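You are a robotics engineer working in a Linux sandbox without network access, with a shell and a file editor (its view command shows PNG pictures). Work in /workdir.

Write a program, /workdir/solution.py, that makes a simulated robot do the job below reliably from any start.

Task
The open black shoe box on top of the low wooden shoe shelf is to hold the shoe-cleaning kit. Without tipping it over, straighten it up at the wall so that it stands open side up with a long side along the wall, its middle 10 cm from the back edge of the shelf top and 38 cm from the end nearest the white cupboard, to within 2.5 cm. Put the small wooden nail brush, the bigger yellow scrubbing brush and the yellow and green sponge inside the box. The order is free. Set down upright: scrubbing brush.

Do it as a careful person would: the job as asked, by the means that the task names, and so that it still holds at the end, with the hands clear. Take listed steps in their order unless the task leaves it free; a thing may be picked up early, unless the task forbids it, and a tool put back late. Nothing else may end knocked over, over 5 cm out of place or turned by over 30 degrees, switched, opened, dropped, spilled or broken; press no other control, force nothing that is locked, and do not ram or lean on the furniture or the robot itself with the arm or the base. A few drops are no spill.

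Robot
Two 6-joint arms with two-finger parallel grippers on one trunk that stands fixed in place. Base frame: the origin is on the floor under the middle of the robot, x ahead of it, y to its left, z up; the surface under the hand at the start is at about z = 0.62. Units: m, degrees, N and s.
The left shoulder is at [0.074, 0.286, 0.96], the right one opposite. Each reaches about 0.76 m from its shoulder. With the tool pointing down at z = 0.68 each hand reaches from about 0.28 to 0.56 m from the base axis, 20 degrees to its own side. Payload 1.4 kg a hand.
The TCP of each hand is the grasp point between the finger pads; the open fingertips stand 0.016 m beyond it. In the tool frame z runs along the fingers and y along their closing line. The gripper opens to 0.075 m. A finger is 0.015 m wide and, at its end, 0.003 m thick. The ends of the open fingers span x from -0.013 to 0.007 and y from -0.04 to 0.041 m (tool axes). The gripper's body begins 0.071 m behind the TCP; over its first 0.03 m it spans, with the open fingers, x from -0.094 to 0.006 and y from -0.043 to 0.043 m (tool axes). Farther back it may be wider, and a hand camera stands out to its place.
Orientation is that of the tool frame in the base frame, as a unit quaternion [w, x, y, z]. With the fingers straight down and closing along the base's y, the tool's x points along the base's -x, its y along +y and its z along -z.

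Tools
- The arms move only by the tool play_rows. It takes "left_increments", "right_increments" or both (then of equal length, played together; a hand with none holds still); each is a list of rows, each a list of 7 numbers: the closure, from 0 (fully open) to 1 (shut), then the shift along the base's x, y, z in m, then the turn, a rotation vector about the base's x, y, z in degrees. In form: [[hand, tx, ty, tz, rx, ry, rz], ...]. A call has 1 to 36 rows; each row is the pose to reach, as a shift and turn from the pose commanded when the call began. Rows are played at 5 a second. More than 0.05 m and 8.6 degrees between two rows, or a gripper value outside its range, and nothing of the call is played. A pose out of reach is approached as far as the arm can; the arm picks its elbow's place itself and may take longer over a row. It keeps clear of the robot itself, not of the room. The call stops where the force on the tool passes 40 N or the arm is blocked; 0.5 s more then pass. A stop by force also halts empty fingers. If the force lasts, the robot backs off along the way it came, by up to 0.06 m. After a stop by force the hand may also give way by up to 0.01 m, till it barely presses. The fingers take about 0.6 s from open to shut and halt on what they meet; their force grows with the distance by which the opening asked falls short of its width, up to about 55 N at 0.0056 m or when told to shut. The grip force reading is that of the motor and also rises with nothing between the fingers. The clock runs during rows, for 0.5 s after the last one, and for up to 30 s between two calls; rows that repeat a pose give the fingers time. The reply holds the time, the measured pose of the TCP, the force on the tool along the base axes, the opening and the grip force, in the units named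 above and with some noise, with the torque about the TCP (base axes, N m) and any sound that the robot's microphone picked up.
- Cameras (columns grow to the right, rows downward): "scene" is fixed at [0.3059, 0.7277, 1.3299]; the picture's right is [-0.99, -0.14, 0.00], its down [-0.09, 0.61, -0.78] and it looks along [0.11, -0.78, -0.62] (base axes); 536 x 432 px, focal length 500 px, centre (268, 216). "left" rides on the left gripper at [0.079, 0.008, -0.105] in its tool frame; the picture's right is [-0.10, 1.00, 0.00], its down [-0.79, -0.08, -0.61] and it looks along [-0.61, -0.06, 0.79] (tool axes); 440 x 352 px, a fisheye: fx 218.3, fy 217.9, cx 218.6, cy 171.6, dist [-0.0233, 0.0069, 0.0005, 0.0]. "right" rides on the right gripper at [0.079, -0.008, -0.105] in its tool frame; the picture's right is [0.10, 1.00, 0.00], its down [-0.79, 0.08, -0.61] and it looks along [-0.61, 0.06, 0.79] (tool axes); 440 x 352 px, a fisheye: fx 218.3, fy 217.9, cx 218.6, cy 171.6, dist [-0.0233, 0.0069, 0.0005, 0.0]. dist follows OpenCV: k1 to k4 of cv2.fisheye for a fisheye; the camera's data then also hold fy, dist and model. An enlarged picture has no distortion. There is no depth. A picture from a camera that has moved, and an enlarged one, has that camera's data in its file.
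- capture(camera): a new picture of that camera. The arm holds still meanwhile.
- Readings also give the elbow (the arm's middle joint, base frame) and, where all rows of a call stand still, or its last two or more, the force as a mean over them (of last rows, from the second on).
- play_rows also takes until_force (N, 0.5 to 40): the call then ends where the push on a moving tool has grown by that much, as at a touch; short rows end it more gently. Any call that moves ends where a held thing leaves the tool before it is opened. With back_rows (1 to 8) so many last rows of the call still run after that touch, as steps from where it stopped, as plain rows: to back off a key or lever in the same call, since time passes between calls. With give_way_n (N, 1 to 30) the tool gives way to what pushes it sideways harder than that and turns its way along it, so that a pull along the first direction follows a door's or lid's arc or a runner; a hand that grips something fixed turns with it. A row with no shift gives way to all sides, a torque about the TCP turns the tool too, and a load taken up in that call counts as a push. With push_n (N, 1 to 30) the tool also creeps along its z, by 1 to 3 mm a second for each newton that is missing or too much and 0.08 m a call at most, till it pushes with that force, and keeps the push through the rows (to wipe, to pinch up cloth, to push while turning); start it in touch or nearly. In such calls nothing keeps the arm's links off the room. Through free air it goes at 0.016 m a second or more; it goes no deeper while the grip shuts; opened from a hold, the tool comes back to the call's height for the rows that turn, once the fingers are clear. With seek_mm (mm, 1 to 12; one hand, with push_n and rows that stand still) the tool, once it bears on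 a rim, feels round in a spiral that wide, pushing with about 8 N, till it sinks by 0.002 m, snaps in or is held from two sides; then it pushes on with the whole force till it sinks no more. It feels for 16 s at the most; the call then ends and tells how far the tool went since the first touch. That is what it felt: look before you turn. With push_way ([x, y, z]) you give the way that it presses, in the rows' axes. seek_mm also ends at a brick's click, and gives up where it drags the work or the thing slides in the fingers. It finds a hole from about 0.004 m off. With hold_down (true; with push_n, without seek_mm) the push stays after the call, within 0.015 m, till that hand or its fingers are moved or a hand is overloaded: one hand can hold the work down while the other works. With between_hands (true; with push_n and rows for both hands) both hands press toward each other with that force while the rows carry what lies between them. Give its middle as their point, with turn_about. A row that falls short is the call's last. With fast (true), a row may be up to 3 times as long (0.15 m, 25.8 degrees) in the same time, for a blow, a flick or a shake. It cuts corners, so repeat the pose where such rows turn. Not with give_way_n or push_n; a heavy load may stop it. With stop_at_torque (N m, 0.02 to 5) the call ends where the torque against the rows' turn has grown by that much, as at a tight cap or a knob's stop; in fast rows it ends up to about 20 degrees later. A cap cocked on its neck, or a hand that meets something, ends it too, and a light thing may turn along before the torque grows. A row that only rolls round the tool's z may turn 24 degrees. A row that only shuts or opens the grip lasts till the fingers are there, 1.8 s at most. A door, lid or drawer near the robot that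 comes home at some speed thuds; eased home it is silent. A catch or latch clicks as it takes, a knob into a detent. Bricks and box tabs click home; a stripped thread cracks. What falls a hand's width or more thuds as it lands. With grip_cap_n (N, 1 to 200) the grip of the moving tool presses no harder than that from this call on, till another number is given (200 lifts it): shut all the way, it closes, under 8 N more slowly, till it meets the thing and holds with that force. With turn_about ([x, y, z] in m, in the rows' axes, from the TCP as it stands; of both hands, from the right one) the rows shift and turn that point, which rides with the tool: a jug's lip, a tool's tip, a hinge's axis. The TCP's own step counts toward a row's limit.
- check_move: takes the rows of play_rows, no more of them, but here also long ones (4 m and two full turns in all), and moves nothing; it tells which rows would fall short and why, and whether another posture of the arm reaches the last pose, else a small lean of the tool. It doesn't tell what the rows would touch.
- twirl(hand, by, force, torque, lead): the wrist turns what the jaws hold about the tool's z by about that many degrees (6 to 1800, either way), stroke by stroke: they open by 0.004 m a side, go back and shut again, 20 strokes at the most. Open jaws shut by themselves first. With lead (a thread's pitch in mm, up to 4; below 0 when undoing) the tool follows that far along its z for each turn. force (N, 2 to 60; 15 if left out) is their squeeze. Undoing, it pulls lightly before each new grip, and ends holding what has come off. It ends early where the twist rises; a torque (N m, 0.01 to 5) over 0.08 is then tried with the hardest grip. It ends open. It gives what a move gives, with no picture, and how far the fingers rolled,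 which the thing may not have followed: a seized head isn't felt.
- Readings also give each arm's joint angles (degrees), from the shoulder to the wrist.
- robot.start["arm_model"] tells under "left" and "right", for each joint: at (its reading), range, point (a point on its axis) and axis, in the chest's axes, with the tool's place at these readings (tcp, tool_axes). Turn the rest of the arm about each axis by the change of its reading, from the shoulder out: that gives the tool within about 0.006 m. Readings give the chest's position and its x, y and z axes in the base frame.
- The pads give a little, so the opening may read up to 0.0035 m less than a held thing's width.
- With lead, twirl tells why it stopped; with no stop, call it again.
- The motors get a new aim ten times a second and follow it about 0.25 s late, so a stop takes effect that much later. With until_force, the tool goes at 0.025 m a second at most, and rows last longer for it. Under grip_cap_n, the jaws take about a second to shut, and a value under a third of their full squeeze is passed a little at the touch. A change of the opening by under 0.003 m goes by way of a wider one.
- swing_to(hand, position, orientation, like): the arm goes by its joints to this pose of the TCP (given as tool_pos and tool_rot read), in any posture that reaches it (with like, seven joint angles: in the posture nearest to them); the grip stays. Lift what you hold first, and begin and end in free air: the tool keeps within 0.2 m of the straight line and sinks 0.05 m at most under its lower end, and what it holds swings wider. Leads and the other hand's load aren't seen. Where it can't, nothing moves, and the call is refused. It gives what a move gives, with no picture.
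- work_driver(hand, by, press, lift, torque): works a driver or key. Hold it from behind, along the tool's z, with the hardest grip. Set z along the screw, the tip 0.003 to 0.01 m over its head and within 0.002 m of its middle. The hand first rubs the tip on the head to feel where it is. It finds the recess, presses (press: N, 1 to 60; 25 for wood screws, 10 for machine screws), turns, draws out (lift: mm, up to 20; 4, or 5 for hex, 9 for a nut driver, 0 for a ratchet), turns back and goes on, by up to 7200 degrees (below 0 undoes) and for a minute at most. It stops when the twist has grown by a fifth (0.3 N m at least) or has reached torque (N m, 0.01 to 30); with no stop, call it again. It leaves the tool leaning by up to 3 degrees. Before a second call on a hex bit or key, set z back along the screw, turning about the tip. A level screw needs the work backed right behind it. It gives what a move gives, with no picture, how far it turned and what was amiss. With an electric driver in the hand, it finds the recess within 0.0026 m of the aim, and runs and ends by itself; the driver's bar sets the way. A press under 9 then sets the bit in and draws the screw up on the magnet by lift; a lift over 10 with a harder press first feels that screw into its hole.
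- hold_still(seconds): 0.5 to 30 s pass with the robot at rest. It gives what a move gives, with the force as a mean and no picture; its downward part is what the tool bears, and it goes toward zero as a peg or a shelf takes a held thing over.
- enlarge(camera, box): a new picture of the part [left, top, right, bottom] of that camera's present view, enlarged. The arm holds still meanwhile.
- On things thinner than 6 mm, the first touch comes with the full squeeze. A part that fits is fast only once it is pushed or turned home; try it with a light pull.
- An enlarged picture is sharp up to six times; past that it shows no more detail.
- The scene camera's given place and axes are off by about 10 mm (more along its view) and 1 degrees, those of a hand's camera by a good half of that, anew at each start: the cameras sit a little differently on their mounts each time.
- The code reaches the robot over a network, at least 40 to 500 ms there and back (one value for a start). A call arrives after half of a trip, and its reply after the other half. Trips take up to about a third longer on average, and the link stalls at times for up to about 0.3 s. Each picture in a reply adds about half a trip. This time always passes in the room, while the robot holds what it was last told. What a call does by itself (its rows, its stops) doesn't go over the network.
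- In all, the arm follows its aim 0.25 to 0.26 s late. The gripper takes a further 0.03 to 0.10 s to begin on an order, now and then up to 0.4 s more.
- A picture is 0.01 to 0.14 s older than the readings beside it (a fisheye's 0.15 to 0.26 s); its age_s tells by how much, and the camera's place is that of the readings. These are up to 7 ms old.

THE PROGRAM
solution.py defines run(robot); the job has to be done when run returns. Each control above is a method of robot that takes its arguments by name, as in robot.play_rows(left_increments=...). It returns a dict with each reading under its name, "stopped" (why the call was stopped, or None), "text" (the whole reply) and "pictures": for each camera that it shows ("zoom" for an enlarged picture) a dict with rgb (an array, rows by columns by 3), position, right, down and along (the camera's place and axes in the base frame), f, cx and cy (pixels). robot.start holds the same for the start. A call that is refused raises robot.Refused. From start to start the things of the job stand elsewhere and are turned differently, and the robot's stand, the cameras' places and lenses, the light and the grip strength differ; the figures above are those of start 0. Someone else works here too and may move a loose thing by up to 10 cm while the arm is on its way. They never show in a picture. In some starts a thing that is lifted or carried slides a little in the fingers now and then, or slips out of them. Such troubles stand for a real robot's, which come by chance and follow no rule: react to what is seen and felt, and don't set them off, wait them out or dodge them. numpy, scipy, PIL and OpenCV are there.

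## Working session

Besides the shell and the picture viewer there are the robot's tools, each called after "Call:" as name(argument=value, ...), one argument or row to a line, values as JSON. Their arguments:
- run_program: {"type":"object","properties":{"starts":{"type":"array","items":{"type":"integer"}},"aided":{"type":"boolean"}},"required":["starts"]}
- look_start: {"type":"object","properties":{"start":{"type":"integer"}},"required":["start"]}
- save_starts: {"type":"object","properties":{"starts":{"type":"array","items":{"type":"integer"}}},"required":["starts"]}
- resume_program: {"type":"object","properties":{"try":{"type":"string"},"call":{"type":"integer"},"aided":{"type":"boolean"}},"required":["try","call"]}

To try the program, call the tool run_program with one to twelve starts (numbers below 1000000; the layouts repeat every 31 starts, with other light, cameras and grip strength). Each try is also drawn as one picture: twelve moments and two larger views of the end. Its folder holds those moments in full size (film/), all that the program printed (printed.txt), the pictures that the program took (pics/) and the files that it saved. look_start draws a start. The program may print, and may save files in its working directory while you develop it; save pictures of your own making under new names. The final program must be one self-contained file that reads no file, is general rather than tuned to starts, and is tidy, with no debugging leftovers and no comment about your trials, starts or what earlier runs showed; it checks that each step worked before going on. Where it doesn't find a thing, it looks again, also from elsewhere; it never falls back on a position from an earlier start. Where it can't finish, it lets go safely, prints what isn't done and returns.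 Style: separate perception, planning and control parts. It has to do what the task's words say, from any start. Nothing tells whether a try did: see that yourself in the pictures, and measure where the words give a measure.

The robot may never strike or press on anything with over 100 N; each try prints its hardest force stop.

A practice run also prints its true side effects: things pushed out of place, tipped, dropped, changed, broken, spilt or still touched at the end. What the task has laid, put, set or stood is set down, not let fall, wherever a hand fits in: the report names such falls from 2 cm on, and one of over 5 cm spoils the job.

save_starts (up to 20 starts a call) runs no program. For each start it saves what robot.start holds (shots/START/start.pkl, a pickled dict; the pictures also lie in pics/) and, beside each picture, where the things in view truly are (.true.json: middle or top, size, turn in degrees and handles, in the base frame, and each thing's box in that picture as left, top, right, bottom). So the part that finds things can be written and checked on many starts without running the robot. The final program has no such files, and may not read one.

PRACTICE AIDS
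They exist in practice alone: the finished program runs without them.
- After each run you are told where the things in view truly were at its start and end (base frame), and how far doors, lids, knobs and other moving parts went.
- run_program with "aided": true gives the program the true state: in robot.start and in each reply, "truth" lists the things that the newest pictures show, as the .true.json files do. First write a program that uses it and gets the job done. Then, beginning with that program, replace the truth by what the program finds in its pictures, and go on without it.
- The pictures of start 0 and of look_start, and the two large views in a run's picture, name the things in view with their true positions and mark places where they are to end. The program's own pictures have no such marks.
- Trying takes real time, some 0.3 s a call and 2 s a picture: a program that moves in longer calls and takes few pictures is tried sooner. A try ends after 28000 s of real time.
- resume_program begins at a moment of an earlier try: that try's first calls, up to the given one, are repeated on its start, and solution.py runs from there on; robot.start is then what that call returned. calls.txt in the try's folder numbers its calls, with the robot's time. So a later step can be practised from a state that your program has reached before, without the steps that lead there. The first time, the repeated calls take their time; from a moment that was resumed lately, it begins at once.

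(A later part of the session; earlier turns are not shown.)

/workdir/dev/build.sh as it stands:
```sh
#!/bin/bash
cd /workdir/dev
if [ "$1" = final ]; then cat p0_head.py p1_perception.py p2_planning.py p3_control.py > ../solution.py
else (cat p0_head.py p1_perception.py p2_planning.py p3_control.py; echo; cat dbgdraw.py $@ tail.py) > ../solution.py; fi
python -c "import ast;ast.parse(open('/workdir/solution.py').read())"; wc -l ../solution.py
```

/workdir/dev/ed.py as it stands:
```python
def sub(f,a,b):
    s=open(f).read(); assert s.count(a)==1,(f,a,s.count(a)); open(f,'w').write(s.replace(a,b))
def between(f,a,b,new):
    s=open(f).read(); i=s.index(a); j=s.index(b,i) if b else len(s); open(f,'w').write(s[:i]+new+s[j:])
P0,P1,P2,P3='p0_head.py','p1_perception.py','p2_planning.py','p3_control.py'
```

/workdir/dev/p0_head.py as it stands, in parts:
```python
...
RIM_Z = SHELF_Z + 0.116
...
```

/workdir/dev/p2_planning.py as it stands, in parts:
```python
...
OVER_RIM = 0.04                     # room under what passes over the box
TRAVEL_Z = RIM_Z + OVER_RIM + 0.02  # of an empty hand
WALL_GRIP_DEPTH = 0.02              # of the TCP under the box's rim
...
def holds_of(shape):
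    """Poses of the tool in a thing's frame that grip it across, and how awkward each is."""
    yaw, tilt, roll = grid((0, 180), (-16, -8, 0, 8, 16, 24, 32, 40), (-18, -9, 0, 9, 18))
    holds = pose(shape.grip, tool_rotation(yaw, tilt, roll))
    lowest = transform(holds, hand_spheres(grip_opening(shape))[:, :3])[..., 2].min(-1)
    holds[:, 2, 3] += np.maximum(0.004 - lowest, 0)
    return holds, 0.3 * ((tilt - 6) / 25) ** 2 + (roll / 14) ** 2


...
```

Call:
run_program(
  starts=[141,142,143,155,156,157,158,159,160,161],
  aided=true,
)

```text
start 141: the program ran to its end; ended at 393 s after 213 calls; force stops 0; side effects: nail brush tipped; scrubber on the floor; scrubber was dropped, not set down; picture: runs/033_start141/film.png
truly, at the start (base frame, m): shoe box middle [0.41, 0.018, 0.678], turned 105.0 degrees; shoe shelf top top [0.425, -0.05, 0.62], turned -90.0 degrees; nail brush middle [0.372, -0.253, 0.637], turned -57.0 degrees; shoe box top [0.41, 0.018, 0.624], turned 105.0 degrees; scrubbing brush middle [0.357, 0.246, 0.662], turned 2.0 degrees; sponge middle [0.326, -0.388, 0.636]
truly, at the end (base frame, m): shoe box middle [0.484, -0.058, 0.678], turned 90.0 degrees; shoe shelf top top [0.425, -0.05, 0.62], turned -90.0 degrees; nail brush middle [0.458, -0.02, 0.641], turned 89.0 degrees; shoe box top [0.484, -0.058, 0.624], turned 90.0 degrees; scrubbing brush middle [0.074, 0.626, 0.042], turned 41.0 degrees; sponge middle [0.481, -0.147, 0.64]; neutral polish lid middle [0.52, -0.387, 0.639], turned 0.0 degrees; neutral shoe polish tin middle [0.52, -0.387, 0.63], turned 0.0 degrees
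truly, parts that move: pedal bin lid turns from 0 (shut) to 94 (open) degrees: -0 at the start, -0 to -0 on the way, -0 at the end
Setback: stopped in row 10 (right hand): the held thing left the tool; the commanded pose is now the measured one.
Setback: stopped in row 11 (left hand): the held thing left the tool; the commanded pose is now the measured one.
Not done: the scrubbing brush is not set down in the box.

start 142: the program ran to its end; ended at 218 s after 145 calls; force stops 0; side effects: none; picture: runs/033_start142/film.png
truly, at the start (base frame, m): shoe box middle [0.476, 0.011, 0.678], turned 105.0 degrees; shoe shelf top top [0.475, -0.05, 0.62], turned -90.0 degrees; nail brush middle [0.359, -0.226, 0.637], turned -43.0 degrees; shoe box top [0.476, 0.011, 0.624], turned 105.0 degrees; scrubbing brush middle [0.468, 0.27, 0.662], turned 5.0 degrees; sponge middle [0.441, -0.347, 0.636]; neutral polish lid middle [0.57, -0.389, 0.639], turned 0.0 degrees; neutral shoe polish tin middle [0.57, -0.389, 0.63], turned 0.0 degrees
truly, at the end (base frame, m): shoe box middle [0.537, -0.049, 0.678], turned 91.0 degrees; nail brush middle [0.511, -0.017, 0.641], turned 91.0 degrees; shoe box top [0.537, -0.049, 0.624], turned 91.0 degrees; scrubbing brush middle [0.58, -0.003, 0.666], turned -89.0 degrees; sponge middle [0.522, -0.136, 0.64]; neutral polish lid middle [0.57, -0.389, 0.639], turned 0.0 degrees; neutral shoe polish tin middle [0.57, -0.389, 0.63], turned 0.0 degrees
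truly, parts that move: pedal bin lid turns from 0 (shut) to 94 (open) degrees: -0 at the start, -0 to -0 on the way, -0 at the end
Done.

start 143: the program ran to its end; ended at 221 s after 143 calls; force stops 0; side effects: none; picture: runs/033_start143/film.png
truly, at the start (base frame, m): shoe box middle [0.502, 0.007, 0.678], turned 105.0 degrees; shoe shelf top top [0.475, -0.05, 0.62], turned -90.0 degrees; nail brush middle [0.404, -0.246, 0.637], turned -51.0 degrees; shoe box top [0.502, 0.007, 0.624], turned 105.0 degrees; scrubbing brush middle [0.498, 0.242, 0.662], turned -174.0 degrees; sponge middle [0.372, -0.39, 0.636]; shoe dryer door middle [0.432, 0.751, 0.985], turned to 0.0 degrees (shut 0.0, open 110.0); shoe dryer knob middle [0.493, 0.736, 0.829], turned to 0.0 degrees (shut 0.0, open 90.0)
truly, at the end (base frame, m): shoe box middle [0.536, -0.052, 0.678], turned 91.0 degrees; shoe shelf top top [0.475, -0.05, 0.62], turned -90.0 degrees; nail brush middle [0.512, -0.029, 0.641], turned 90.0 degrees; shoe box top [0.536, -0.052, 0.624], turned 91.0 degrees; scrubbing brush middle [0.573, 0.008, 0.666], turned 90.0 degrees; sponge middle [0.531, -0.142, 0.64]; neutral polish lid middle [0.529, -0.37, 0.639], turned 0.0 degrees; neutral shoe polish tin middle [0.529, -0.37, 0.63], turned 0.0 degrees
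truly, parts that move: shoe dryer door turns from 0 (shut) to 110 (open) degrees: 0 at the start, 0 to 0 on the way, 0 at the end; shoe dryer knob turns from 0 (shut) to 90 (open) degrees: 0 at the start, 0 to 0 on the way, 0 at the end; pedal bin lid turns from 0 (shut) to 94 (open) degrees: -0 at the start, -0 to -0 on the way, -0 at the end
Done.

start 155: the program ran to its end; ended at 253 s after 143 calls; force stops 0; side effects: none; picture: runs/033_start155/film.png
truly, at the start (base frame, m): shoe box middle [0.413, -0.026, 0.678], turned 105.0 degrees; shoe shelf top top [0.475, -0.05, 0.62], turned -90.0 degrees; nail brush middle [0.36, -0.266, 0.637], turned -22.0 degrees; shoe box top [0.413, -0.026, 0.624], turned 105.0 degrees; scrubbing brush middle [0.448, 0.248, 0.662], turned 144.0 degrees; sponge middle [0.415, -0.375, 0.636]; neutral polish lid middle [0.538, -0.37, 0.639], turned 0.0 degrees; neutral shoe polish tin middle [0.538, -0.37, 0.63], turned 0.0 degrees
truly, at the end (base frame, m): shoe box middle [0.528, -0.058, 0.678], turned 90.0 degrees; nail brush middle [0.5, -0.034, 0.641], turned 90.0 degrees; shoe box top [0.528, -0.058, 0.624], turned 90.0 degrees; scrubbing brush middle [0.565, -0.008, 0.666], turned 91.0 degrees; sponge middle [0.536, -0.146, 0.64]; neutral polish lid middle [0.538, -0.37, 0.639], turned 0.0 degrees; neutral shoe polish tin middle [0.538, -0.37, 0.63], turned 0.0 degrees
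truly, parts that move: pedal bin lid turns from 0 (shut) to 94 (open) degrees: -0 at the start, -0 to -0 on the way, -0 at the end
Done.

start 156: the program ran to its end; ended at 282 s after 161 calls; force stops 0; side effects: none; picture: runs/033_start156/film.png
truly, at the start (base frame, m): shoe box middle [0.462, 0.088, 0.678], turned 105.0 degrees; shoe shelf top top [0.475, 0.0, 0.62], turned -90.0 degrees; nail brush middle [0.379, -0.161, 0.637], turned 177.0 degrees; shoe box top [0.462, 0.088, 0.624], turned 105.0 degrees; scrubbing brush middle [0.417, 0.31, 0.662], turned 0.0 degrees; sponge middle [0.412, -0.28, 0.636]; neutral polish lid middle [0.55, -0.32, 0.639], turned 0.0 degrees
truly, at the end (base frame, m): shoe box middle [0.534, -0.007, 0.678], turned 90.0 degrees; nail brush middle [0.51, 0.021, 0.641], turned -91.0 degrees; shoe box top [0.534, -0.007, 0.624], turned 90.0 degrees; scrubbing brush middle [0.577, 0.052, 0.666], turned -91.0 degrees; sponge middle [0.539, -0.094, 0.64]; neutral polish lid middle [0.55, -0.32, 0.639], turned 0.0 degrees; neutral shoe polish tin middle [0.55, -0.32, 0.63], turned 0.0 degrees
truly, parts that move: pedal bin lid turns from 0 (shut) to 94 (open) degrees: -0 at the start, -0 to -0 on the way, -0 at the end
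Done.

start 157: the program ran to its end; ended at 241 s after 143 calls; force stops 0; side effects: none; picture: runs/033_start157/film.png
truly, at the start (base frame, m): shoe box middle [0.36, -0.023, 0.678], turned 105.0 degrees; shoe shelf top top [0.425, -0.05, 0.62], turned -90.0 degrees; nail brush middle [0.365, -0.24, 0.637], turned 0.0 degrees; shoe box top [0.36, -0.023, 0.624], turned 105.0 degrees; scrubbing brush middle [0.516, 0.282, 0.662], turned 10.0 degrees; sponge middle [0.395, -0.336, 0.636]
truly, at the end (base frame, m): shoe box middle [0.484, -0.053, 0.678], turned 91.0 degrees; nail brush middle [0.449, -0.036, 0.641], turned 91.0 degrees; shoe box top [0.484, -0.053, 0.624], turned 91.0 degrees; scrubbing brush middle [0.519, 0.005, 0.666], turned -89.0 degrees; sponge middle [0.476, -0.141, 0.64]; neutral polish lid middle [0.545, -0.37, 0.639], turned 0.0 degrees; neutral shoe polish tin middle [0.545, -0.37, 0.63], turned 0.0 degrees
truly, parts that move: pedal bin lid turns from 0 (shut) to 94 (open) degrees: -0 at the start, -0 to -0 on the way, -0 at the end
Done.

start 158: the program ran to its end; ended at 255 s after 146 calls; force stops 0; side effects: none; picture: runs/033_start158/film.png
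truly, at the start (base frame, m): shoe box middle [0.457, -0.001, 0.678], turned 105.0 degrees; shoe shelf top top [0.475, -0.05, 0.62], turned -90.0 degrees; nail brush middle [0.457, -0.244, 0.637], turned -10.0 degrees; shoe box top [0.457, -0.001, 0.624], turned 105.0 degrees; scrubbing brush middle [0.479, 0.286, 0.662], turned -163.0 degrees; sponge middle [0.387, -0.353, 0.636]; neutral polish lid middle [0.57, -0.347, 0.639], turned 0.0 degrees; neutral shoe polish tin middle [0.57, -0.347, 0.63], turned 0.0 degrees
truly, at the end (base frame, m): shoe box middle [0.532, -0.058, 0.678], turned 90.0 degrees; nail brush middle [0.503, -0.019, 0.641], turned 90.0 degrees; shoe box top [0.532, -0.058, 0.624], turned 90.0 degrees; scrubbing brush middle [0.564, -0.001, 0.666], turned 91.0 degrees; sponge middle [0.533, -0.145, 0.64]; neutral polish lid middle [0.57, -0.347, 0.639], turned 0.0 degrees; neutral shoe polish tin middle [0.57, -0.347, 0.63], turned 0.0 degrees
truly, parts that move: pedal bin lid turns from 0 (shut) to 94 (open) degrees: -0 at the start, -0 to -0 on the way, -0 at the end
Done.

start 159: the program ran to its end; ended at 224 s after 150 calls; force stops 0; side effects: none; picture: runs/033_start159/film.png
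truly, at the start (base frame, m): shoe box middle [0.425, -0.044, 0.678], turned 105.0 degrees; shoe shelf top top [0.475, -0.1, 0.62], turned -90.0 degrees; nail brush middle [0.379, -0.269, 0.637], turned -9.0 degrees; shoe box top [0.425, -0.044, 0.624], turned 105.0 degrees; scrubbing brush middle [0.517, 0.233, 0.662], turned -19.0 degrees; sponge middle [0.434, -0.394, 0.636]
truly, at the end (base frame, m): shoe box middle [0.531, -0.105, 0.678], turned 90.0 degrees; nail brush middle [0.502, -0.052, 0.641], turned 90.0 degrees; shoe box top [0.531, -0.105, 0.624], turned 90.0 degrees; scrubbing brush middle [0.575, -0.056, 0.666], turned -90.0 degrees; sponge middle [0.546, -0.193, 0.64]; neutral polish lid middle [0.57, -0.392, 0.639], turned 0.0 degrees; neutral shoe polish tin middle [0.57, -0.392, 0.63], turned 0.0 degrees
truly, parts that move: shoe dryer door turns from 0 (shut) to 110 (open) degrees: 0 at the start, 0 to 0 on the way, 0 at the end; shoe dryer knob turns from 0 (shut) to 90 (open) degrees: 0 at the start, 0 to 0 on the way, 0 at the end; pedal bin lid turns from 0 (shut) to 94 (open) degrees: -0 at the start, -0 to -0 on the way, -0 at the end
Done.

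start 160: the program ran to its end; ended at 253 s after 162 calls; force stops 0; side effects: none; picture: runs/033_start160/film.png
truly, at the start (base frame, m): shoe box middle [0.389, -0.022, 0.678], turned 105.0 degrees; shoe shelf top top [0.425, -0.1, 0.62], turned -90.0 degrees; nail brush middle [0.403, -0.265, 0.637], turned 74.0 degrees; shoe box top [0.389, -0.022, 0.624], turned 105.0 degrees; scrubbing brush middle [0.395, 0.236, 0.662], turned 0.0 degrees; sponge middle [0.31, -0.334, 0.636]; neutral polish lid middle [0.52, -0.377, 0.639], turned 0.0 degrees
truly, at the end (base frame, m): shoe box middle [0.481, -0.105, 0.678], turned 90.0 degrees; nail brush middle [0.455, -0.068, 0.641], turned 89.0 degrees; shoe box top [0.481, -0.105, 0.624], turned 90.0 degrees; scrubbing brush middle [0.519, -0.048, 0.666], turned -91.0 degrees; sponge middle [0.47, -0.198, 0.64]; neutral polish lid middle [0.52, -0.377, 0.639], turned 0.0 degrees; neutral shoe polish tin middle [0.52, -0.377, 0.63], turned 0.0 degrees
truly, parts that move: shoe dryer door turns from 0 (shut) to 110 (open) degrees: 0 at the start, 0 to 0 on the way, 0 at the end; shoe dryer knob turns from 0 (shut) to 90 (open) degrees: 0 at the start, 0 to 0 on the way, 0 at the end; pedal bin lid turns from 0 (shut) to 94 (open) degrees: -0 at the start, -0 to -0 on the way, -0 at the end
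Done.

start 161: the program ran to its end; ended at 317 s after 183 calls; force stops 0; side effects: sponge tipped; picture: runs/033_start161/film.png
truly, at the start (base frame, m): shoe box middle [0.514, 0.067, 0.678], turned 105.0 degrees; shoe shelf top top [0.525, 0.0, 0.62], turned -90.0 degrees; nail brush middle [0.499, -0.175, 0.637], turned 158.0 degrees; shoe box top [0.514, 0.067, 0.624], turned 105.0 degrees; scrubbing brush middle [0.499, 0.325, 0.662], turned 155.0 degrees; sponge middle [0.531, -0.329, 0.636]; neutral polish lid middle [0.638, -0.32, 0.639], turned 0.0 degrees; neutral shoe polish tin middle [0.638, -0.32, 0.63], turned 0.0 degrees
truly, at the end (base frame, m): shoe box middle [0.588, -0.006, 0.678], turned 90.0 degrees; shoe shelf top top [0.525, 0.0, 0.62], turned -90.0 degrees; nail brush middle [0.564, -0.003, 0.641], turned -90.0 degrees; shoe box top [0.588, -0.006, 0.624], turned 90.0 degrees; scrubbing brush middle [0.622, 0.052, 0.666], turned 90.0 degrees; sponge middle [0.559, -0.095, 0.657]; neutral polish lid middle [0.638, -0.32, 0.639], turned 0.0 degrees; neutral shoe polish tin middle [0.638, -0.32, 0.63], turned 0.0 degrees
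truly, parts that move: pedal bin lid turns from 0 (shut) to 94 (open) degrees: -0 at the start, -0 to -0 on the way, -0 at the end
Setback: the grip on the sponge failed.
Done.
```

```bash
cd /workdir; grep -n -E -B9 -A3 "PRINT Setback" runs/033_start141/log.txt | cut -c1-165; echo; grep -n -E -B12 -A22 "PRINT Setback" runs/033_start161/log.txt | cut -c1-165
```

```text
45-#52 91s pack>take r n5 g0.20  p(373 -251 702) -56/5/-2 F(-1 1 0) w60.0/0  
46-#53 92s pack>take r n4 g0.20  p(371 -252 693) -56/4/-2 F(-2 1 2) w60.0/0  
47-#54 94s pack>take r n4 g0.20  p(369 -254 678) -56/4/-2 F(-2 1 2) w60.0/0  
48-  #55 look e(3 -3 2|-2.1 -3.5 -1.4) agree 0.17 0.17 box (-2 1 -0d) | nai3 1.00 (-0 -0 -0d)
49-#56 96s pack>take r n4 g0.20  p(374 -253 666) -56/5/-1 F(0 0 1) w60.0/0  
50-#57 98s pack>take r n4 g0.20  p(370 -254 653) -56/4/-2 F(-1 0 2) w60.0/0  
51-#58 99s pack>take r n4 g0.20  p(368 -254 642) -56/4/-2 F(-2 1 2) w60.0/0  
52-#59 101s pack>take r n3 g1.00 grip_=40 p(369 -253 642) -56/4/-2 F(-1 -1 1) w35.4/33  
53-#60 104s pack>take r n10 g1.00  p(385 -254 790) -56/4/-2 F(-4 0 0) w0.0/42 stopped in row 10 (right hand): the held thing left the tool; the commanded pose is now
54:PRINT Setback: stopped in row 10 (right hand): the held thing left the tool; the commanded pose is now the measured one.
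55-#61 106s let_go r n3 g0.60  p(384 -254 790) -56/4/-3 F(-0 1 1) w30.0/0  
56-#62 108s let_go r n4 g0.60  p(384 -254 791) -56/3/-3 F(1 -0 -1) w30.0/0  
57-#63 109s let_go r n3 g0.00  p(383 -254 791) -56/3/-3 F(-1 0 -1) w74.7/0  
--
112-#123 222s pack>take l n4 g0.33  p(361 244 746) -4/12/2 F(-0 -0 2) w49.9/0  
113-#124 224s pack>take l n4 g0.33  p(358 243 731) -4/11/2 F(-2 0 2) w49.9/0  
114-  #125 look e(-2 -0 -1|-2.0 3.5 6.4) agree 0.95 0.93 box (-2 -0 -0d) | scr0 1.00 (2 -0 -0d)
115-#126 226s pack>take l n4 g0.33  p(360 242 719) -5/12/2 F(-0 1 2) w49.9/0  
116-#127 227s pack>take l n4 g0.33  p(361 242 706) -5/12/2 F(1 -0 2) w49.9/0  
117-#128 229s pack>take l n4 g0.33  p(355 242 690) -5/11/2 F(-1 1 2) w49.9/0  
118-#129 230s pack>take l n3 g1.00 grip_=50 p(356 242 690) -5/11/2 F(-2 0 2) w25.0/54  
119-#130 233s pack>take l n10 g1.00  p(391 206 839) -5/9/2 F(-4 2 -2) w25.0/54  
120-#131 236s pack>travel l n16 g1.00  p(436 170 865) -58/9/4 F(2 -1 0) w0.0/41 stopped in row 11 (left hand): the held thing left the tool; the commanded pose is no
121:PRINT Setback: stopped in row 11 (left hand): the held thing left the tool; the commanded pose is now the measured one.
122-#132 238s let_go l n3 g0.60  p(436 170 865) -58/9/4 F(3 -0 -0) w30.0/0  heard: thud
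123-#133 239s let_go l n4 g0.60  p(436 170 865) -58/9/4 F(2 0 -1) w30.0/0  
124-#134 241s let_go l n3 g0.00  p(436 170 865) -58/9/4 F(3 -0 0) w75.0/0  

22-  #29 look e(-4 -4 1|0.7 0.7 1.8) e(-2 -3 -1|-0.5 -0.9 -1.0) agree 0.95 0.78 box (-2 -1 -0d) | nai3 1.00 (-2 0 0d) | pol2 1.00 (638 -322 5d) | scr0 1.00 (-3 -1 -0
23-#30 54s pack>take>withdraw>travel l n4 g0.00  p(416 310 961) -2/9/-1 F(1 -1 1) w75.0/0  
24-#31 57s pack>take>travel r n12 g0.00  p(524 -310 697) -59/7/9 F(-4 1 1) w75.0/0  
25-  #32 look e(0 -2 0|-0.4 -1.1 -0.6) agree 0.00 0.00 box (-2 -1 -0d) | spo1 1.00 (-2 -0 0d)
26-#33 59s pack>take r n5 g0.00  p(533 -329 704) -61/8/9 F(-5 1 2) w75.0/0  
27-#34 60s pack>take r n4 g0.00  p(531 -330 691) -60/7/8 F(-4 2 2) w75.0/0  
28-#35 62s pack>take r n4 g0.00  p(530 -330 678) -60/7/8 F(-4 1 2) w75.0/0  
29-  #36 look e(-0 -2 0|-0.4 -1.0 -0.6) agree 0.00 0.00 box (-2 -1 -0d) | spo1 1.00 (-2 0 0d)
30-#37 64s pack>take r n4 g0.00  p(533 -330 669) -60/8/9 F(1 0 1) w75.0/0  
31-#38 65s pack>take r n4 g0.00  p(530 -331 658) -60/7/8 F(-5 0 5) w75.0/0  
32-#39 66s pack>take r n4 g0.00  p(526 -331 642) -60/7/7 F(-4 0 3) w75.0/0  
33-#40 71s pack>take r n3 g1.00 grip_=5 p(531 -330 642) -60/7/8 F(-3 0 2) w28.5/4  
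34:PRINT Setback: the grip on the sponge failed.
35-#41 72s let_go r n3 g0.43  p(531 -330 642) -60/7/8 F(-4 1 3) w42.5/0  
36-#42 74s let_go r n10 g0.43  p(525 -329 782) -60/6/7 F(-0 -0 -2) w42.5/0  
37-#43 76s let_go r n3 g0.00  p(526 -329 783) -60/6/7 F(0 -0 -2) w75.0/0  
38-#44 79s survey>withdraw>travel r n12 g0.00  p(414 -310 962) 0/6/1 F(5 -1 1) w75.0/0  
39-  #46 look e(-4 -3 1|0.4 0.9 1.8) e(-3 -4 -1|-0.5 -0.8 -1.1) agree 0.97 0.78 box (-2 -1 -0d) | nai3 1.00 (-2 1 -0d) | pol2 1.00 (638 -322 38d) | scr0 1.00 (-3 -0 
40-#47 94s pack>take>travel r n12 g0.00  p(506 -289 732) -55/32/-1 F(-4 -1 2) w75.0/0  
41-  #48 look e(0 -4 1|-0.1 -1.6 -0.7) agree 0.00 0.00 box (-2 -1 -0d) | spo8 1.00 (4 4 1d)
42-#49 96s pack>take r n6 g0.25  p(534 -312 734) -59/32/-1 F(-8 -1 2) w60.2/0  
43-#50 98s pack>take r n4 g0.25  p(535 -315 723) -59/31/-1 F(-0 0 1) w55.8/0  
44-#51 100s pack>take r n4 g0.25  p(529 -317 711) -59/31/-1 F(-1 0 2) w55.8/0  
45-  #52 look e(1 -3 1|0.2 -1.5 -0.5) agree 0.00 0.00 box (-2 -1 -0d) | spo8 1.00 (2 2 -1d)
46-#53 102s pack>take r n4 g0.25  p(525 -318 691) -59/30/-2 F(-3 -0 1) w55.8/0  
47-#54 103s pack>take r n4 g0.25  p(530 -318 683) -60/31/-1 F(-4 -0 2) w55.8/0  
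48-#55 105s pack>take r n4 g0.25  p(528 -318 670) -60/31/-2 F(-4 -1 3) w55.8/0  
49-#56 108s pack>take r n3 g1.00 grip_=5 p(531 -319 670) -61/32/-1 F(1 -1 1) w27.2/4  
50-#57 111s pack>take r n11 g1.00  p(525 -242 813) -61/31/-3 F(-0 -1 -2) w27.2/4  
51-#58 114s pack>travel r n12 g1.00  p(345 -10 851) -2/23/0 F(-1 -1 -2) w27.2/4  
52-  #60 look e(-3 -2 1|0.4 0.9 1.8) e(-0 -2 -0|-0.1 -1.7 -1.3) agree 0.98 0.78 box (-2 -0 -0d)
53-#61 116s pack>bring_down r n8 g1.00  p(441 -5 837) 1/30/1 F(-4 -3 1) w27.2/4  
54-  #62 look e(-3 -2 1|0.3 0.9 1.8) agree 0.97 0.78 box (-2 -0 -0d) STAYS True
55-  #63 look e(-3 -1 0|0.1 -1.5 -1.1) agree 0.93 0.93 box (-2 -0 -0d)
56-#64 118s pack>bring_down r n6 g1.00  p(456 -9 804) -0/31/1 F(-2 -0 0) w27.2/4  
```

View /workdir/runs/033_start141/film.png

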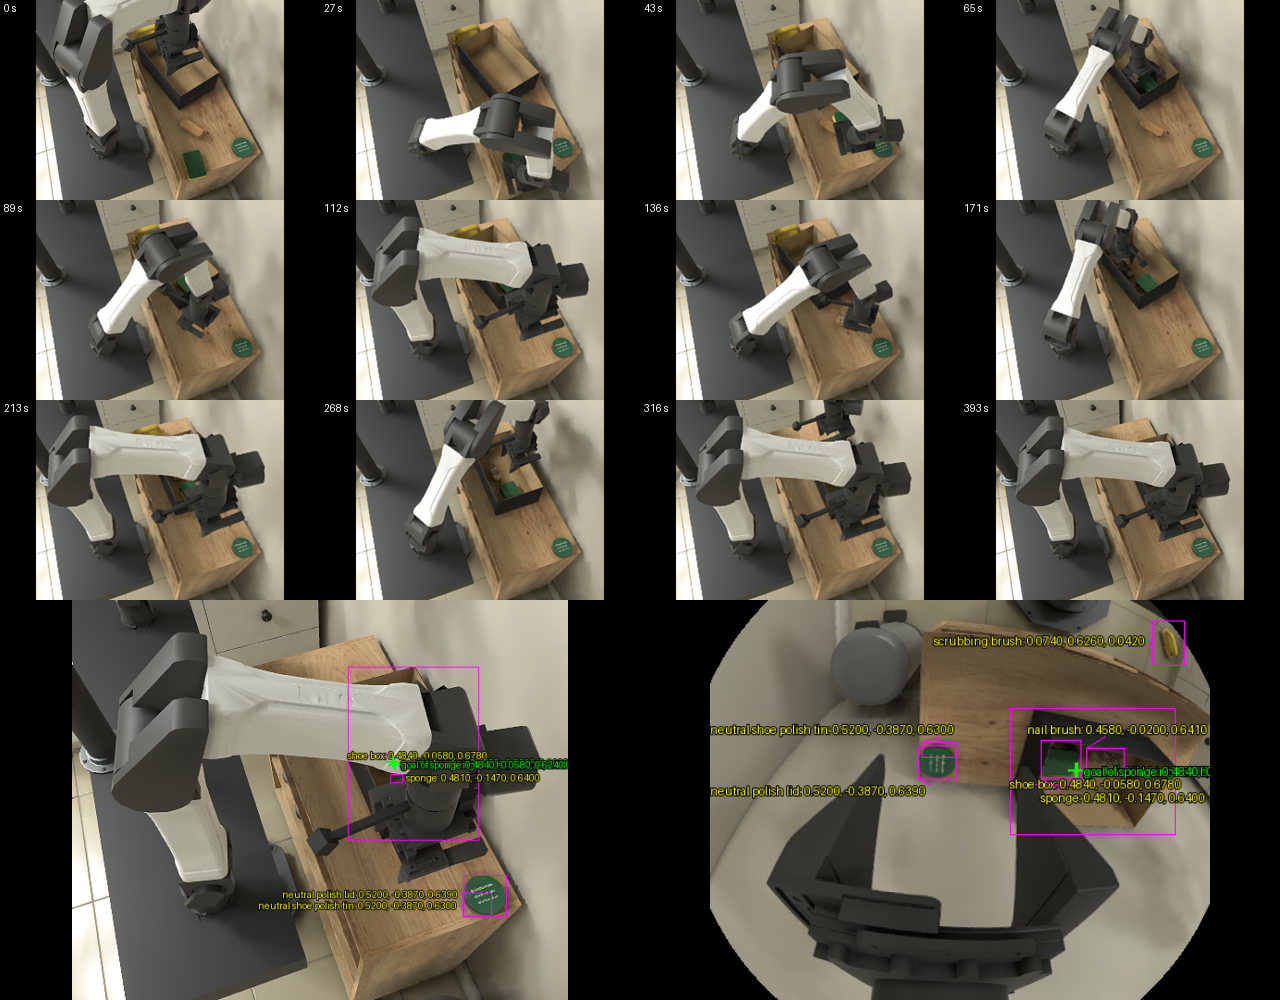

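```bash
cd /workdir; for d in runs/02[0-9]_* runs/03[0-9]_*; do grep -h "grip_=5 " $d/log.txt 2>/dev/null | head -1 | sed -E 's/.*p\(([^)]*)\) ([-0-9]+)\/([-0-9]+)\/([-0-9]+) .*w([0-9.]+).*/\1 \2 \3 \4 \5/' | awk -v d=${d#runs/} '{printf "%s z%s t%s r%s w%s\n", d,$3,$5,$6,$7}'; done | sed 's/_start/:/' | awk '{r=substr($4,2)+0; if (r<0) r=-r; print r, $0}' | sort -n | awk '{printf "%s %s %s %s %s | ", $2,$3,$4,$5,$6} NR%4==0{print ""}' | tail -9; echo; echo slips; for d in runs/0[0-3][0-9]_*; do [ -f $d/log.txt ] && ! grep -q "PRINT DROP" $d/log.txt && grep -h "^#.*left the" $d/log.txt | cut -c1-105 | sed "s|^|${d#runs/} |"; done
```

```text
026:74 z647 t10 r-7 w55.9 | 020:72 z649 t-10 r-8 w58.4 | 020:74 z647 t10 r-8 w55.9 | 021:103 z651 t-11 r-8 w56.4 | 
021:99 z647 t7 r8 w55.9 | 024:125 z646 t-9 r-8 w58.2 | 025:74 z646 t10 r-8 w55.9 | 026:133 z648 t-9 r-8 w57.5 | 
026:136 z646 t10 r-8 w56.4 | 033:156 z647 t-10 r-8 w58.1 | 033:161 z642 t7 r8 w28.5 | 020:75 z648 t-10 r-9 w57.8 | 
020:76 z646 t-8 r-9 w58.6 | 020:77 z645 t-7 r9 w58.4 | 021:107 z647 t-8 r-9 w58.2 | 021:95 z644 t-5 r9 w56.8 | 
022:95 z644 t-5 r9 w56.8 | 023:108 z646 t-8 r9 w58.1 | 024:108 z646 t-7 r9 w58.1 | 024:77 z644 t-7 r9 w57.4 | 
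025:64 z646 t-6 r9 w54.7 | 026:126 z646 t-13 r9 w58.3 | 026:130 z647 t7 r9 w54.0 | 026:134 z646 t-6 r-9 w58.3 | 
026:138 z647 t-9 r-9 w58.5 | 030:139 z647 t-8 r9 w58.1 | 033:157 z646 t-14 r9 w57.4 | 033:158 z650 t-18 r-9 w58.1 | 
023:102 z646 t-8 r-10 w57.4 | 023:106 z646 t-9 r-10 w55.7 | 026:137 z647 t-10 r-10 w57.5 | 033:143 z648 t-9 r-10 w57.4 | 
020:81 z648 t-10 r-11 w57.5 | 023:112 z647 t-10 r-11 w58.2 | 
slips
006_start0 #82 140s put l n10 g1.00  p(500 219 812) -33/8/-2 F(-3 0 1) w0.0/39 stopped in row 9 (left hand): the hel
009_start11 #60 101s pack>put r n10 g1.00  p(406 -341 748) -5/10/-0 F(-2 1 2) w0.0/29 stopped in row 8 (right hand): 
009_start14 #103 191s pack>put l n10 g1.00  p(480 284 808) -1/17/0 F(0 1 3) w0.0/0 stopped in row 8 (left hand): the 
009_start14 #121 222s pack>put l n10 g1.00  p(471 286 837) -1/16/0 F(4 -1 -0) w0.0/29 stopped in row 10 (left hand): 
016_start64 #92 146s pack>take l n10 g1.00  p(512 282 832) 12/31/1 F(0 -0 1) w0.0/42 stopped in row 10 (left hand): t
016_start66 #57 94s pack>take r n10 g1.00  p(381 -268 758) -9/29/8 F(-2 -1 2) w0.0/41 stopped in row 9 (right hand): 
021_start101 #104 188s pack>take l n10 g1.00  p(462 232 810) 0/14/1 F(-0 -1 1) w0.0/46 stopped in row 9 (left hand): t
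021_start99 #76 126s pack>take r n10 g1.00  p(515 -175 769) -22/31/0 F(-4 -2 2) w0.0/35 stopped in row 9 (right hand)
024_start131 #98 175s pack>take l n10 g1.00  p(447 274 836) -2/8/3 F(-1 0 0) w0.0/35 stopped in row 10 (left hand): th
024_start135 #60 106s pack>take r n11 g1.00  p(427 -272 790) -3/9/9 F(-4 -1 0) w0.0/34 stopped in row 11 (right hand):
025_start74 #202 423s pack>take r n11 g1.00  p(476 -136 795) -6/41/1 F(-1 -0 -0) w0.0/5 stopped in row 11 (right hand
026_start128 #95 140s pack>take l n11 g1.00  p(513 163 816) -18/14/8 F(2 -1 0) w0.0/36 stopped in row 10 (left hand): 
026_start74 #78 140s pack>take r n11 g1.00  p(474 -136 788) -5/33/1 F(2 2 0) w0.0/6 stopped in row 11 (right hand): t
031_start128 #50 327s stand_up>take l n10 g1.00  p(498 243 806) 104/17/3 F(0 0 -0) w0.0/37 stopped in row 10 (left han
033_start141 #60 104s pack>take r n10 g1.00  p(385 -254 790) -56/4/-2 F(-4 0 0) w0.0/42 stopped in row 10 (right hand)
033_start141 #131 236s pack>travel l n16 g1.00  p(436 170 865) -58/9/4 F(2 -1 0) w0.0/41 stopped in row 11 (left hand)
```

```bash
cd /workdir/dev; S=1.2 python rec.py 033_start161 36 48
```

```text
(no output)
```

View /workdir/view/m.png

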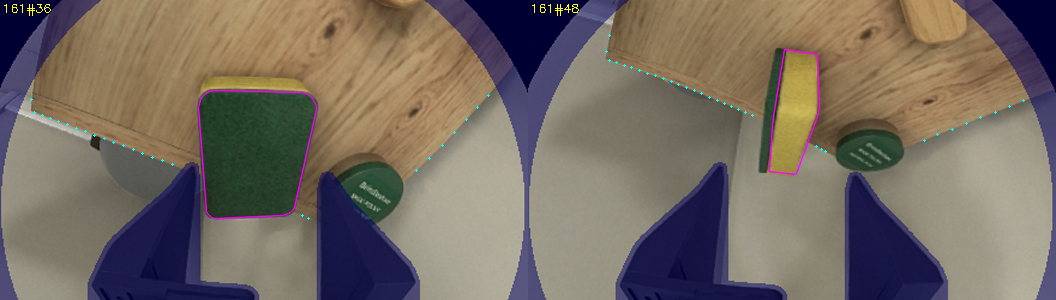

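```bash
cd /workdir/dev; python - <<'E'
from ed import *
sub(P2,'''np.maximum(0.004 - lowest, 0)''','''np.maximum(OVER_GROUND - lowest, 0)''')
sub(P2,'''TRAVEL_Z = RIM_Z''','''OVER_GROUND = 0.007                 # room under the fingertips, so that they cannot wedge a thing up
TRAVEL_Z = RIM_Z''')
E
./build.sh
```

```text
1978 ../solution.py
```

Call:
run_program(
  starts=[161,162,163,164,165,166,167,168],
  aided=true,
)

```text
start 161: the program ran to its end; ended at 270 s after 174 calls; force stops 0; side effects: none; picture: runs/034_start161/film.png
truly, at the start (base frame, m): shoe box middle [0.514, 0.067, 0.678], turned 105.0 degrees; shoe shelf top top [0.525, 0.0, 0.62], turned -90.0 degrees; nail brush middle [0.499, -0.175, 0.637], turned 158.0 degrees; shoe box top [0.514, 0.067, 0.624], turned 105.0 degrees; scrubbing brush middle [0.499, 0.325, 0.662], turned 155.0 degrees; sponge middle [0.531, -0.329, 0.636]; neutral polish lid middle [0.638, -0.32, 0.639], turned 0.0 degrees; neutral shoe polish tin middle [0.638, -0.32, 0.63], turned 0.0 degrees
truly, at the end (base frame, m): shoe box middle [0.589, -0.007, 0.678], turned 90.0 degrees; shoe shelf top top [0.525, 0.0, 0.62], turned -90.0 degrees; nail brush middle [0.565, 0.021, 0.641], turned -90.0 degrees; shoe box top [0.589, -0.007, 0.624], turned 90.0 degrees; scrubbing brush middle [0.63, 0.044, 0.666], turned 89.0 degrees; sponge middle [0.584, -0.098, 0.64]; neutral polish lid middle [0.638, -0.32, 0.639], turned 0.0 degrees; neutral shoe polish tin middle [0.638, -0.32, 0.63], turned 0.0 degrees
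truly, parts that move: pedal bin lid turns from 0 (shut) to 94 (open) degrees: -0 at the start, -0 to -0 on the way, -0 at the end
Setback: the hand did not get over the sponge.
Done.

start 162: the program ran to its end; ended at 299 s after 169 calls; force stops 0; side effects: none; picture: runs/034_start162/film.png
truly, at the start (base frame, m): shoe box middle [0.431, 0.063, 0.678], turned 105.0 degrees; shoe shelf top top [0.475, -0.05, 0.62], turned -90.0 degrees; nail brush middle [0.374, -0.194, 0.637], turned 174.0 degrees; shoe box top [0.431, 0.063, 0.624], turned 105.0 degrees; scrubbing brush middle [0.437, 0.297, 0.662], turned 0.0 degrees; sponge middle [0.388, -0.379, 0.636]
truly, at the end (base frame, m): shoe box middle [0.534, -0.053, 0.678], turned 90.0 degrees; nail brush middle [0.508, -0.006, 0.641], turned -90.0 degrees; shoe box top [0.534, -0.053, 0.624], turned 90.0 degrees; scrubbing brush middle [0.572, 0.0, 0.666], turned -91.0 degrees; sponge middle [0.544, -0.141, 0.64]; neutral polish lid middle [0.57, -0.333, 0.639], turned 0.0 degrees; neutral shoe polish tin middle [0.57, -0.333, 0.63], turned 0.0 degrees
truly, parts that move: pedal bin lid turns from 0 (shut) to 94 (open) degrees: -0 at the start, -0 to -0 on the way, -0 at the end
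Done.

start 163: the program ran to its end; ended at 276 s after 143 calls; force stops 0; side effects: none; picture: runs/034_start163/film.png
truly, at the start (base frame, m): shoe box middle [0.458, -0.025, 0.678], turned 105.0 degrees; shoe shelf top top [0.475, -0.05, 0.62], turned -90.0 degrees; nail brush middle [0.523, -0.239, 0.637], turned 10.0 degrees; shoe box top [0.458, -0.025, 0.624], turned 105.0 degrees; scrubbing brush middle [0.444, 0.264, 0.662], turned -178.0 degrees; sponge middle [0.446, -0.328, 0.636]
truly, at the end (base frame, m): shoe box middle [0.535, -0.051, 0.678], turned 91.0 degrees; nail brush middle [0.496, -0.014, 0.641], turned 91.0 degrees; shoe box top [0.535, -0.051, 0.624], turned 91.0 degrees; scrubbing brush middle [0.56, 0.001, 0.666], turned 90.0 degrees; sponge middle [0.527, -0.141, 0.64]; neutral polish lid middle [0.591, -0.37, 0.639], turned 0.0 degrees; neutral shoe polish tin middle [0.591, -0.37, 0.63], turned 0.0 degrees
truly, parts that move: pedal bin lid turns from 0 (shut) to 94 (open) degrees: -0 at the start, -0 to -0 on the way, -0 at the end
Done.

start 164: the program ran to its end; ended at 241 s after 151 calls; force stops 0; side effects: none; picture: runs/034_start164/film.png
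truly, at the start (base frame, m): shoe box middle [0.481, 0.054, 0.678], turned 105.0 degrees; shoe shelf top top [0.525, 0.0, 0.62], turned -90.0 degrees; nail brush middle [0.552, -0.194, 0.637], turned -58.0 degrees; shoe box top [0.481, 0.054, 0.624], turned 105.0 degrees; scrubbing brush middle [0.551, 0.297, 0.662], turned -17.0 degrees; sponge middle [0.42, -0.321, 0.636]; neutral polish lid middle [0.597, -0.32, 0.639], turned 0.0 degrees; neutral shoe polish tin middle [0.597, -0.32, 0.63], turned 0.0 degrees; shoe dryer door middle [0.482, 0.801, 0.985], turned to 0.0 degrees (shut 0.0, open 110.0)
truly, at the end (base frame, m): shoe box middle [0.582, -0.009, 0.678], turned 90.0 degrees; nail brush middle [0.557, 0.028, 0.641], turned 90.0 degrees; shoe box top [0.582, -0.009, 0.624], turned 90.0 degrees; scrubbing brush middle [0.622, 0.051, 0.666], turned -91.0 degrees; sponge middle [0.594, -0.096, 0.64]; neutral polish lid middle [0.597, -0.32, 0.639], turned 0.0 degrees; neutral shoe polish tin middle [0.597, -0.32, 0.63], turned 0.0 degrees
truly, parts that move: shoe dryer door turns from 0 (shut) to 110 (open) degrees: 0 at the start, 0 to 0 on the way, 0 at the end; pedal bin lid turns from 0 (shut) to 94 (open) degrees: -0 at the start, -0 to -0 on the way, -0 at the end
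Setback: the nail brush is out of view.
Done.

start 165: the program ran to its end; ended at 290 s after 181 calls; force stops 0; side effects: none; picture: runs/034_start165/film.png
truly, at the start (base frame, m): shoe box middle [0.533, 0.037, 0.678], turned 105.0 degrees; shoe shelf top top [0.525, -0.05, 0.62], turned -90.0 degrees; nail brush middle [0.49, -0.205, 0.637], turned 31.0 degrees; shoe box top [0.533, 0.037, 0.624], turned 105.0 degrees; scrubbing brush middle [0.519, 0.289, 0.662], turned -173.0 degrees; sponge middle [0.512, -0.327, 0.636]; neutral polish lid middle [0.62, -0.351, 0.639], turned 0.0 degrees
truly, at the end (base frame, m): shoe box middle [0.592, -0.053, 0.678], turned 89.0 degrees; nail brush middle [0.565, -0.011, 0.641], turned 89.0 degrees; shoe box top [0.592, -0.053, 0.624], turned 89.0 degrees; scrubbing brush middle [0.627, 0.004, 0.666], turned 89.0 degrees; sponge middle [0.59, -0.14, 0.64]; neutral polish lid middle [0.62, -0.351, 0.639], turned 0.0 degrees; neutral shoe polish tin middle [0.62, -0.351, 0.63], turned 0.0 degrees
truly, parts that move: pedal bin lid turns from 0 (shut) to 94 (open) degrees: -0 at the start, -0 to -0 on the way, -0 at the end
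Done.

start 166: the program ran to its end; ended at 243 s after 161 calls; force stops 0; side effects: none; picture: runs/034_start166/film.png
truly, at the start (base frame, m): shoe box middle [0.418, -0.036, 0.678], turned 105.0 degrees; shoe shelf top top [0.475, -0.1, 0.62], turned -90.0 degrees; nail brush middle [0.349, -0.274, 0.637], turned 180.0 degrees; shoe box top [0.418, -0.036, 0.624], turned 105.0 degrees; scrubbing brush middle [0.47, 0.194, 0.662], turned -2.0 degrees; sponge middle [0.377, -0.378, 0.636]; neutral polish lid middle [0.534, -0.42, 0.639], turned 0.0 degrees; neutral shoe polish tin middle [0.534, -0.42, 0.63], turned 0.0 degrees
truly, at the end (base frame, m): shoe box middle [0.532, -0.103, 0.678], turned 90.0 degrees; shoe shelf top top [0.475, -0.1, 0.62], turned -90.0 degrees; nail brush middle [0.496, -0.077, 0.641], turned -89.0 degrees; shoe box top [0.532, -0.103, 0.624], turned 90.0 degrees; scrubbing brush middle [0.56, -0.043, 0.666], turned -90.0 degrees; sponge middle [0.54, -0.191, 0.64]; neutral polish lid middle [0.534, -0.42, 0.639], turned 0.0 degrees; neutral shoe polish tin middle [0.534, -0.42, 0.63], turned 0.0 degrees
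truly, parts that move: shoe dryer door turns from 0 (shut) to 110 (open) degrees: 0 at the start, 0 to 0 on the way, 0 at the end; shoe dryer knob turns from 0 (shut) to 90 (open) degrees: 0 at the start, 0 to 0 on the way, 0 at the end; pedal bin lid turns from 0 (shut) to 94 (open) degrees: -0 at the start, -0 to -0 on the way, -0 at the end
Done.

start 167: the program ran to its end; ended at 305 s after 189 calls; force stops 0; side effects: none; picture: runs/034_start167/film.png
truly, at the start (base frame, m): shoe box middle [0.497, 0.091, 0.678], turned 105.0 degrees; shoe shelf top top [0.525, 0.0, 0.62], turned -90.0 degrees; nail brush middle [0.402, -0.138, 0.637], turned -4.0 degrees; shoe box top [0.497, 0.091, 0.624], turned 105.0 degrees; scrubbing brush middle [0.446, 0.335, 0.662], turned -15.0 degrees; sponge middle [0.454, -0.328, 0.636]
truly, at the end (base frame, m): shoe box middle [0.595, -0.006, 0.678], turned 89.0 degrees; nail brush middle [0.568, 0.026, 0.641], turned 88.0 degrees; shoe box top [0.595, -0.006, 0.624], turned 89.0 degrees; scrubbing brush middle [0.64, 0.054, 0.666], turned -92.0 degrees; sponge middle [0.59, -0.089, 0.64]; neutral polish lid middle [0.62, -0.286, 0.639], turned 0.0 degrees; neutral shoe polish tin middle [0.62, -0.286, 0.63], turned 0.0 degrees
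truly, parts that move: pedal bin lid turns from 0 (shut) to 94 (open) degrees: -0 at the start, -0 to -0 on the way, -0 at the end
Done.

start 168: the program ran to its end; ended at 260 s after 142 calls; force stops 0; side effects: none; picture: runs/034_start168/film.png
truly, at the start (base frame, m): shoe box middle [0.443, 0.08, 0.678], turned 105.0 degrees; shoe shelf top top [0.425, 0.0, 0.62], turned -90.0 degrees; nail brush middle [0.311, -0.159, 0.637], turned -113.0 degrees; shoe box top [0.443, 0.08, 0.624], turned 105.0 degrees; scrubbing brush middle [0.363, 0.34, 0.662], turned -169.0 degrees; sponge middle [0.364, -0.307, 0.636]; neutral polish lid middle [0.52, -0.295, 0.639], turned 0.0 degrees
truly, at the end (base frame, m): shoe box middle [0.488, -0.003, 0.678], turned 91.0 degrees; nail brush middle [0.463, 0.031, 0.641], turned -90.0 degrees; shoe box top [0.488, -0.003, 0.624], turned 91.0 degrees; scrubbing brush middle [0.522, 0.055, 0.666], turned 90.0 degrees; sponge middle [0.501, -0.089, 0.64]; neutral polish lid middle [0.52, -0.295, 0.639], turned 0.0 degrees; neutral shoe polish tin middle [0.52, -0.295, 0.63], turned 0.0 degrees
truly, parts that move: pedal bin lid turns from 0 (shut) to 94 (open) degrees: -0 at the start, -0 to -0 on the way, -0 at the end
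Done.
```

```bash
cd /workdir; grep -n -E -B6 -A1 "PRINT Setback" runs/034_start161/log.txt | cut -c1-150; echo; grep -n -E -B4 -A5 "PRINT Setback" runs/034_start164/log.txt | cut -c1-200; for d in runs/034_*; do grep -h "grip_=5 " $d/log.txt | cut -c1-100; done
```

```text
26-#33 55s pack>take r n4 g0.00  p(531 -332 690) -60/7/-1 F(0 1 0) w75.0/0  
27-#34 57s pack>take r n4 g0.00  p(528 -331 678) -60/7/-1 F(-6 1 2) w75.0/0  
28-  #35 look e(1 -2 1|-0.6 -1.0 -0.5) agree 0.00 0.00 box (-2 0 -0d) | spo1 1.00 (-1 1 0d)
29-#36 59s pack>take r n5 g0.00  p(530 -330 692) -60/7/-1 F(6 -1 -3) w75.0/0  
30-#37 60s pack>take r n4 g0.00  p(526 -329 689) -60/7/-1 F(5 -0 -1) w75.0/0  
31-#38 62s pack>take r n4 g0.00  p(534 -330 687) -60/8/0 F(-5 1 2) w75.0/0  
32:PRINT Setback: the hand did not get over the sponge.
33-#39 64s let_go r n8 g0.00  p(532 -328 780) -60/7/-1 F(-0 -0 -2) w75.0/0  

40-#46 71s survey>withdraw>travel r n19 g0.00  p(415 -307 965) 0/8/-2 F(3 1 1) w75.0/0  
41-  #48 look e(0 -2 -0|-0.7 -0.5 -3.5) e(-0 -3 -0|0.8 -0.3 -0.2) agree 0.97 0.88 box (-0 1 -0d) | nai3 1.00 (-0 1 0d) | pol2 1.00 (598 -323 9d) | scr0 1.00 (0 -1 -0d)
42-#49 81s pack>take>travel r n13 g0.00  p(547 -188 706) -58/-7/9 F(-12 -2 3) w75.0/0  
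43-  #50 look e(5 -6 2|0.9 1.1 -0.5) agree 0.89 0.46 box (-0 1 -0d) | nai MISSING
44:PRINT Setback: the nail brush is out of view.
45-#51 83s let_go r n7 g0.00  p(541 -188 778) -58/-8/7 F(0 -0 -2) w75.0/0  
46-#52 84s let_go r n3 g0.00  p(541 -188 778) -58/-8/7 F(1 0 -2) w75.0/0  
47-#53 87s survey>withdraw>travel r n12 g0.00  p(415 -303 966) 0/9/0 F(4 0 -0) w75.0/0  
48-  #55 look e(0 -2 -0|-0.7 -0.5 -3.6) e(-0 -2 0|0.8 -0.4 -0.3) agree 0.97 0.88 box (-1 1 -0d) | nai3 1.00 (0 1 -0d) | pol2 1.00 (599 -323 7d) | scr0 1.00 (1 -1 -0d)
49-#56 96s pack>take>travel r n12 g0.00  p(492 -206 721) -58/25/-0 F(-2 -2 2) w75.0/0  
#53 89s pack>take r n3 g1.00 grip_=5 p(530 -332 650) -60/15/-10 F(3 1 1) w52.5/4  
#22 40s pack>take r n3 g1.00 grip_=5 p(384 -381 650) -5/-9/-7 F(3 -1 -1) w55.9/4  
#22 46s pack>take r n3 g1.00 grip_=5 p(450 -327 645) -88/-18/-3 F(-2 1 3) w58.3/3  
#22 36s pack>take r n3 g1.00 grip_=5 p(421 -322 650) 47/-9/-9 F(-0 1 2) w56.0/3  
#39 67s pack>take r n3 g1.00 grip_=5 p(514 -327 652) -101/-10/-8 F(0 -1 1) w55.2/4  
#22 33s pack>take r n3 g1.00 grip_=5 p(375 -386 640) -54/-14/0 F(-2 0 2) w58.3/4  
#39 72s pack>take r n3 g1.00 grip_=5 p(453 -328 648) -78/10/-8 F(0 -0 1) w55.6/3  
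#22 41s pack>take r n3 g1.00 grip_=5 p(361 -309 650) 15/-10/-9 F(-1 -1 2) w58.3/4  
```

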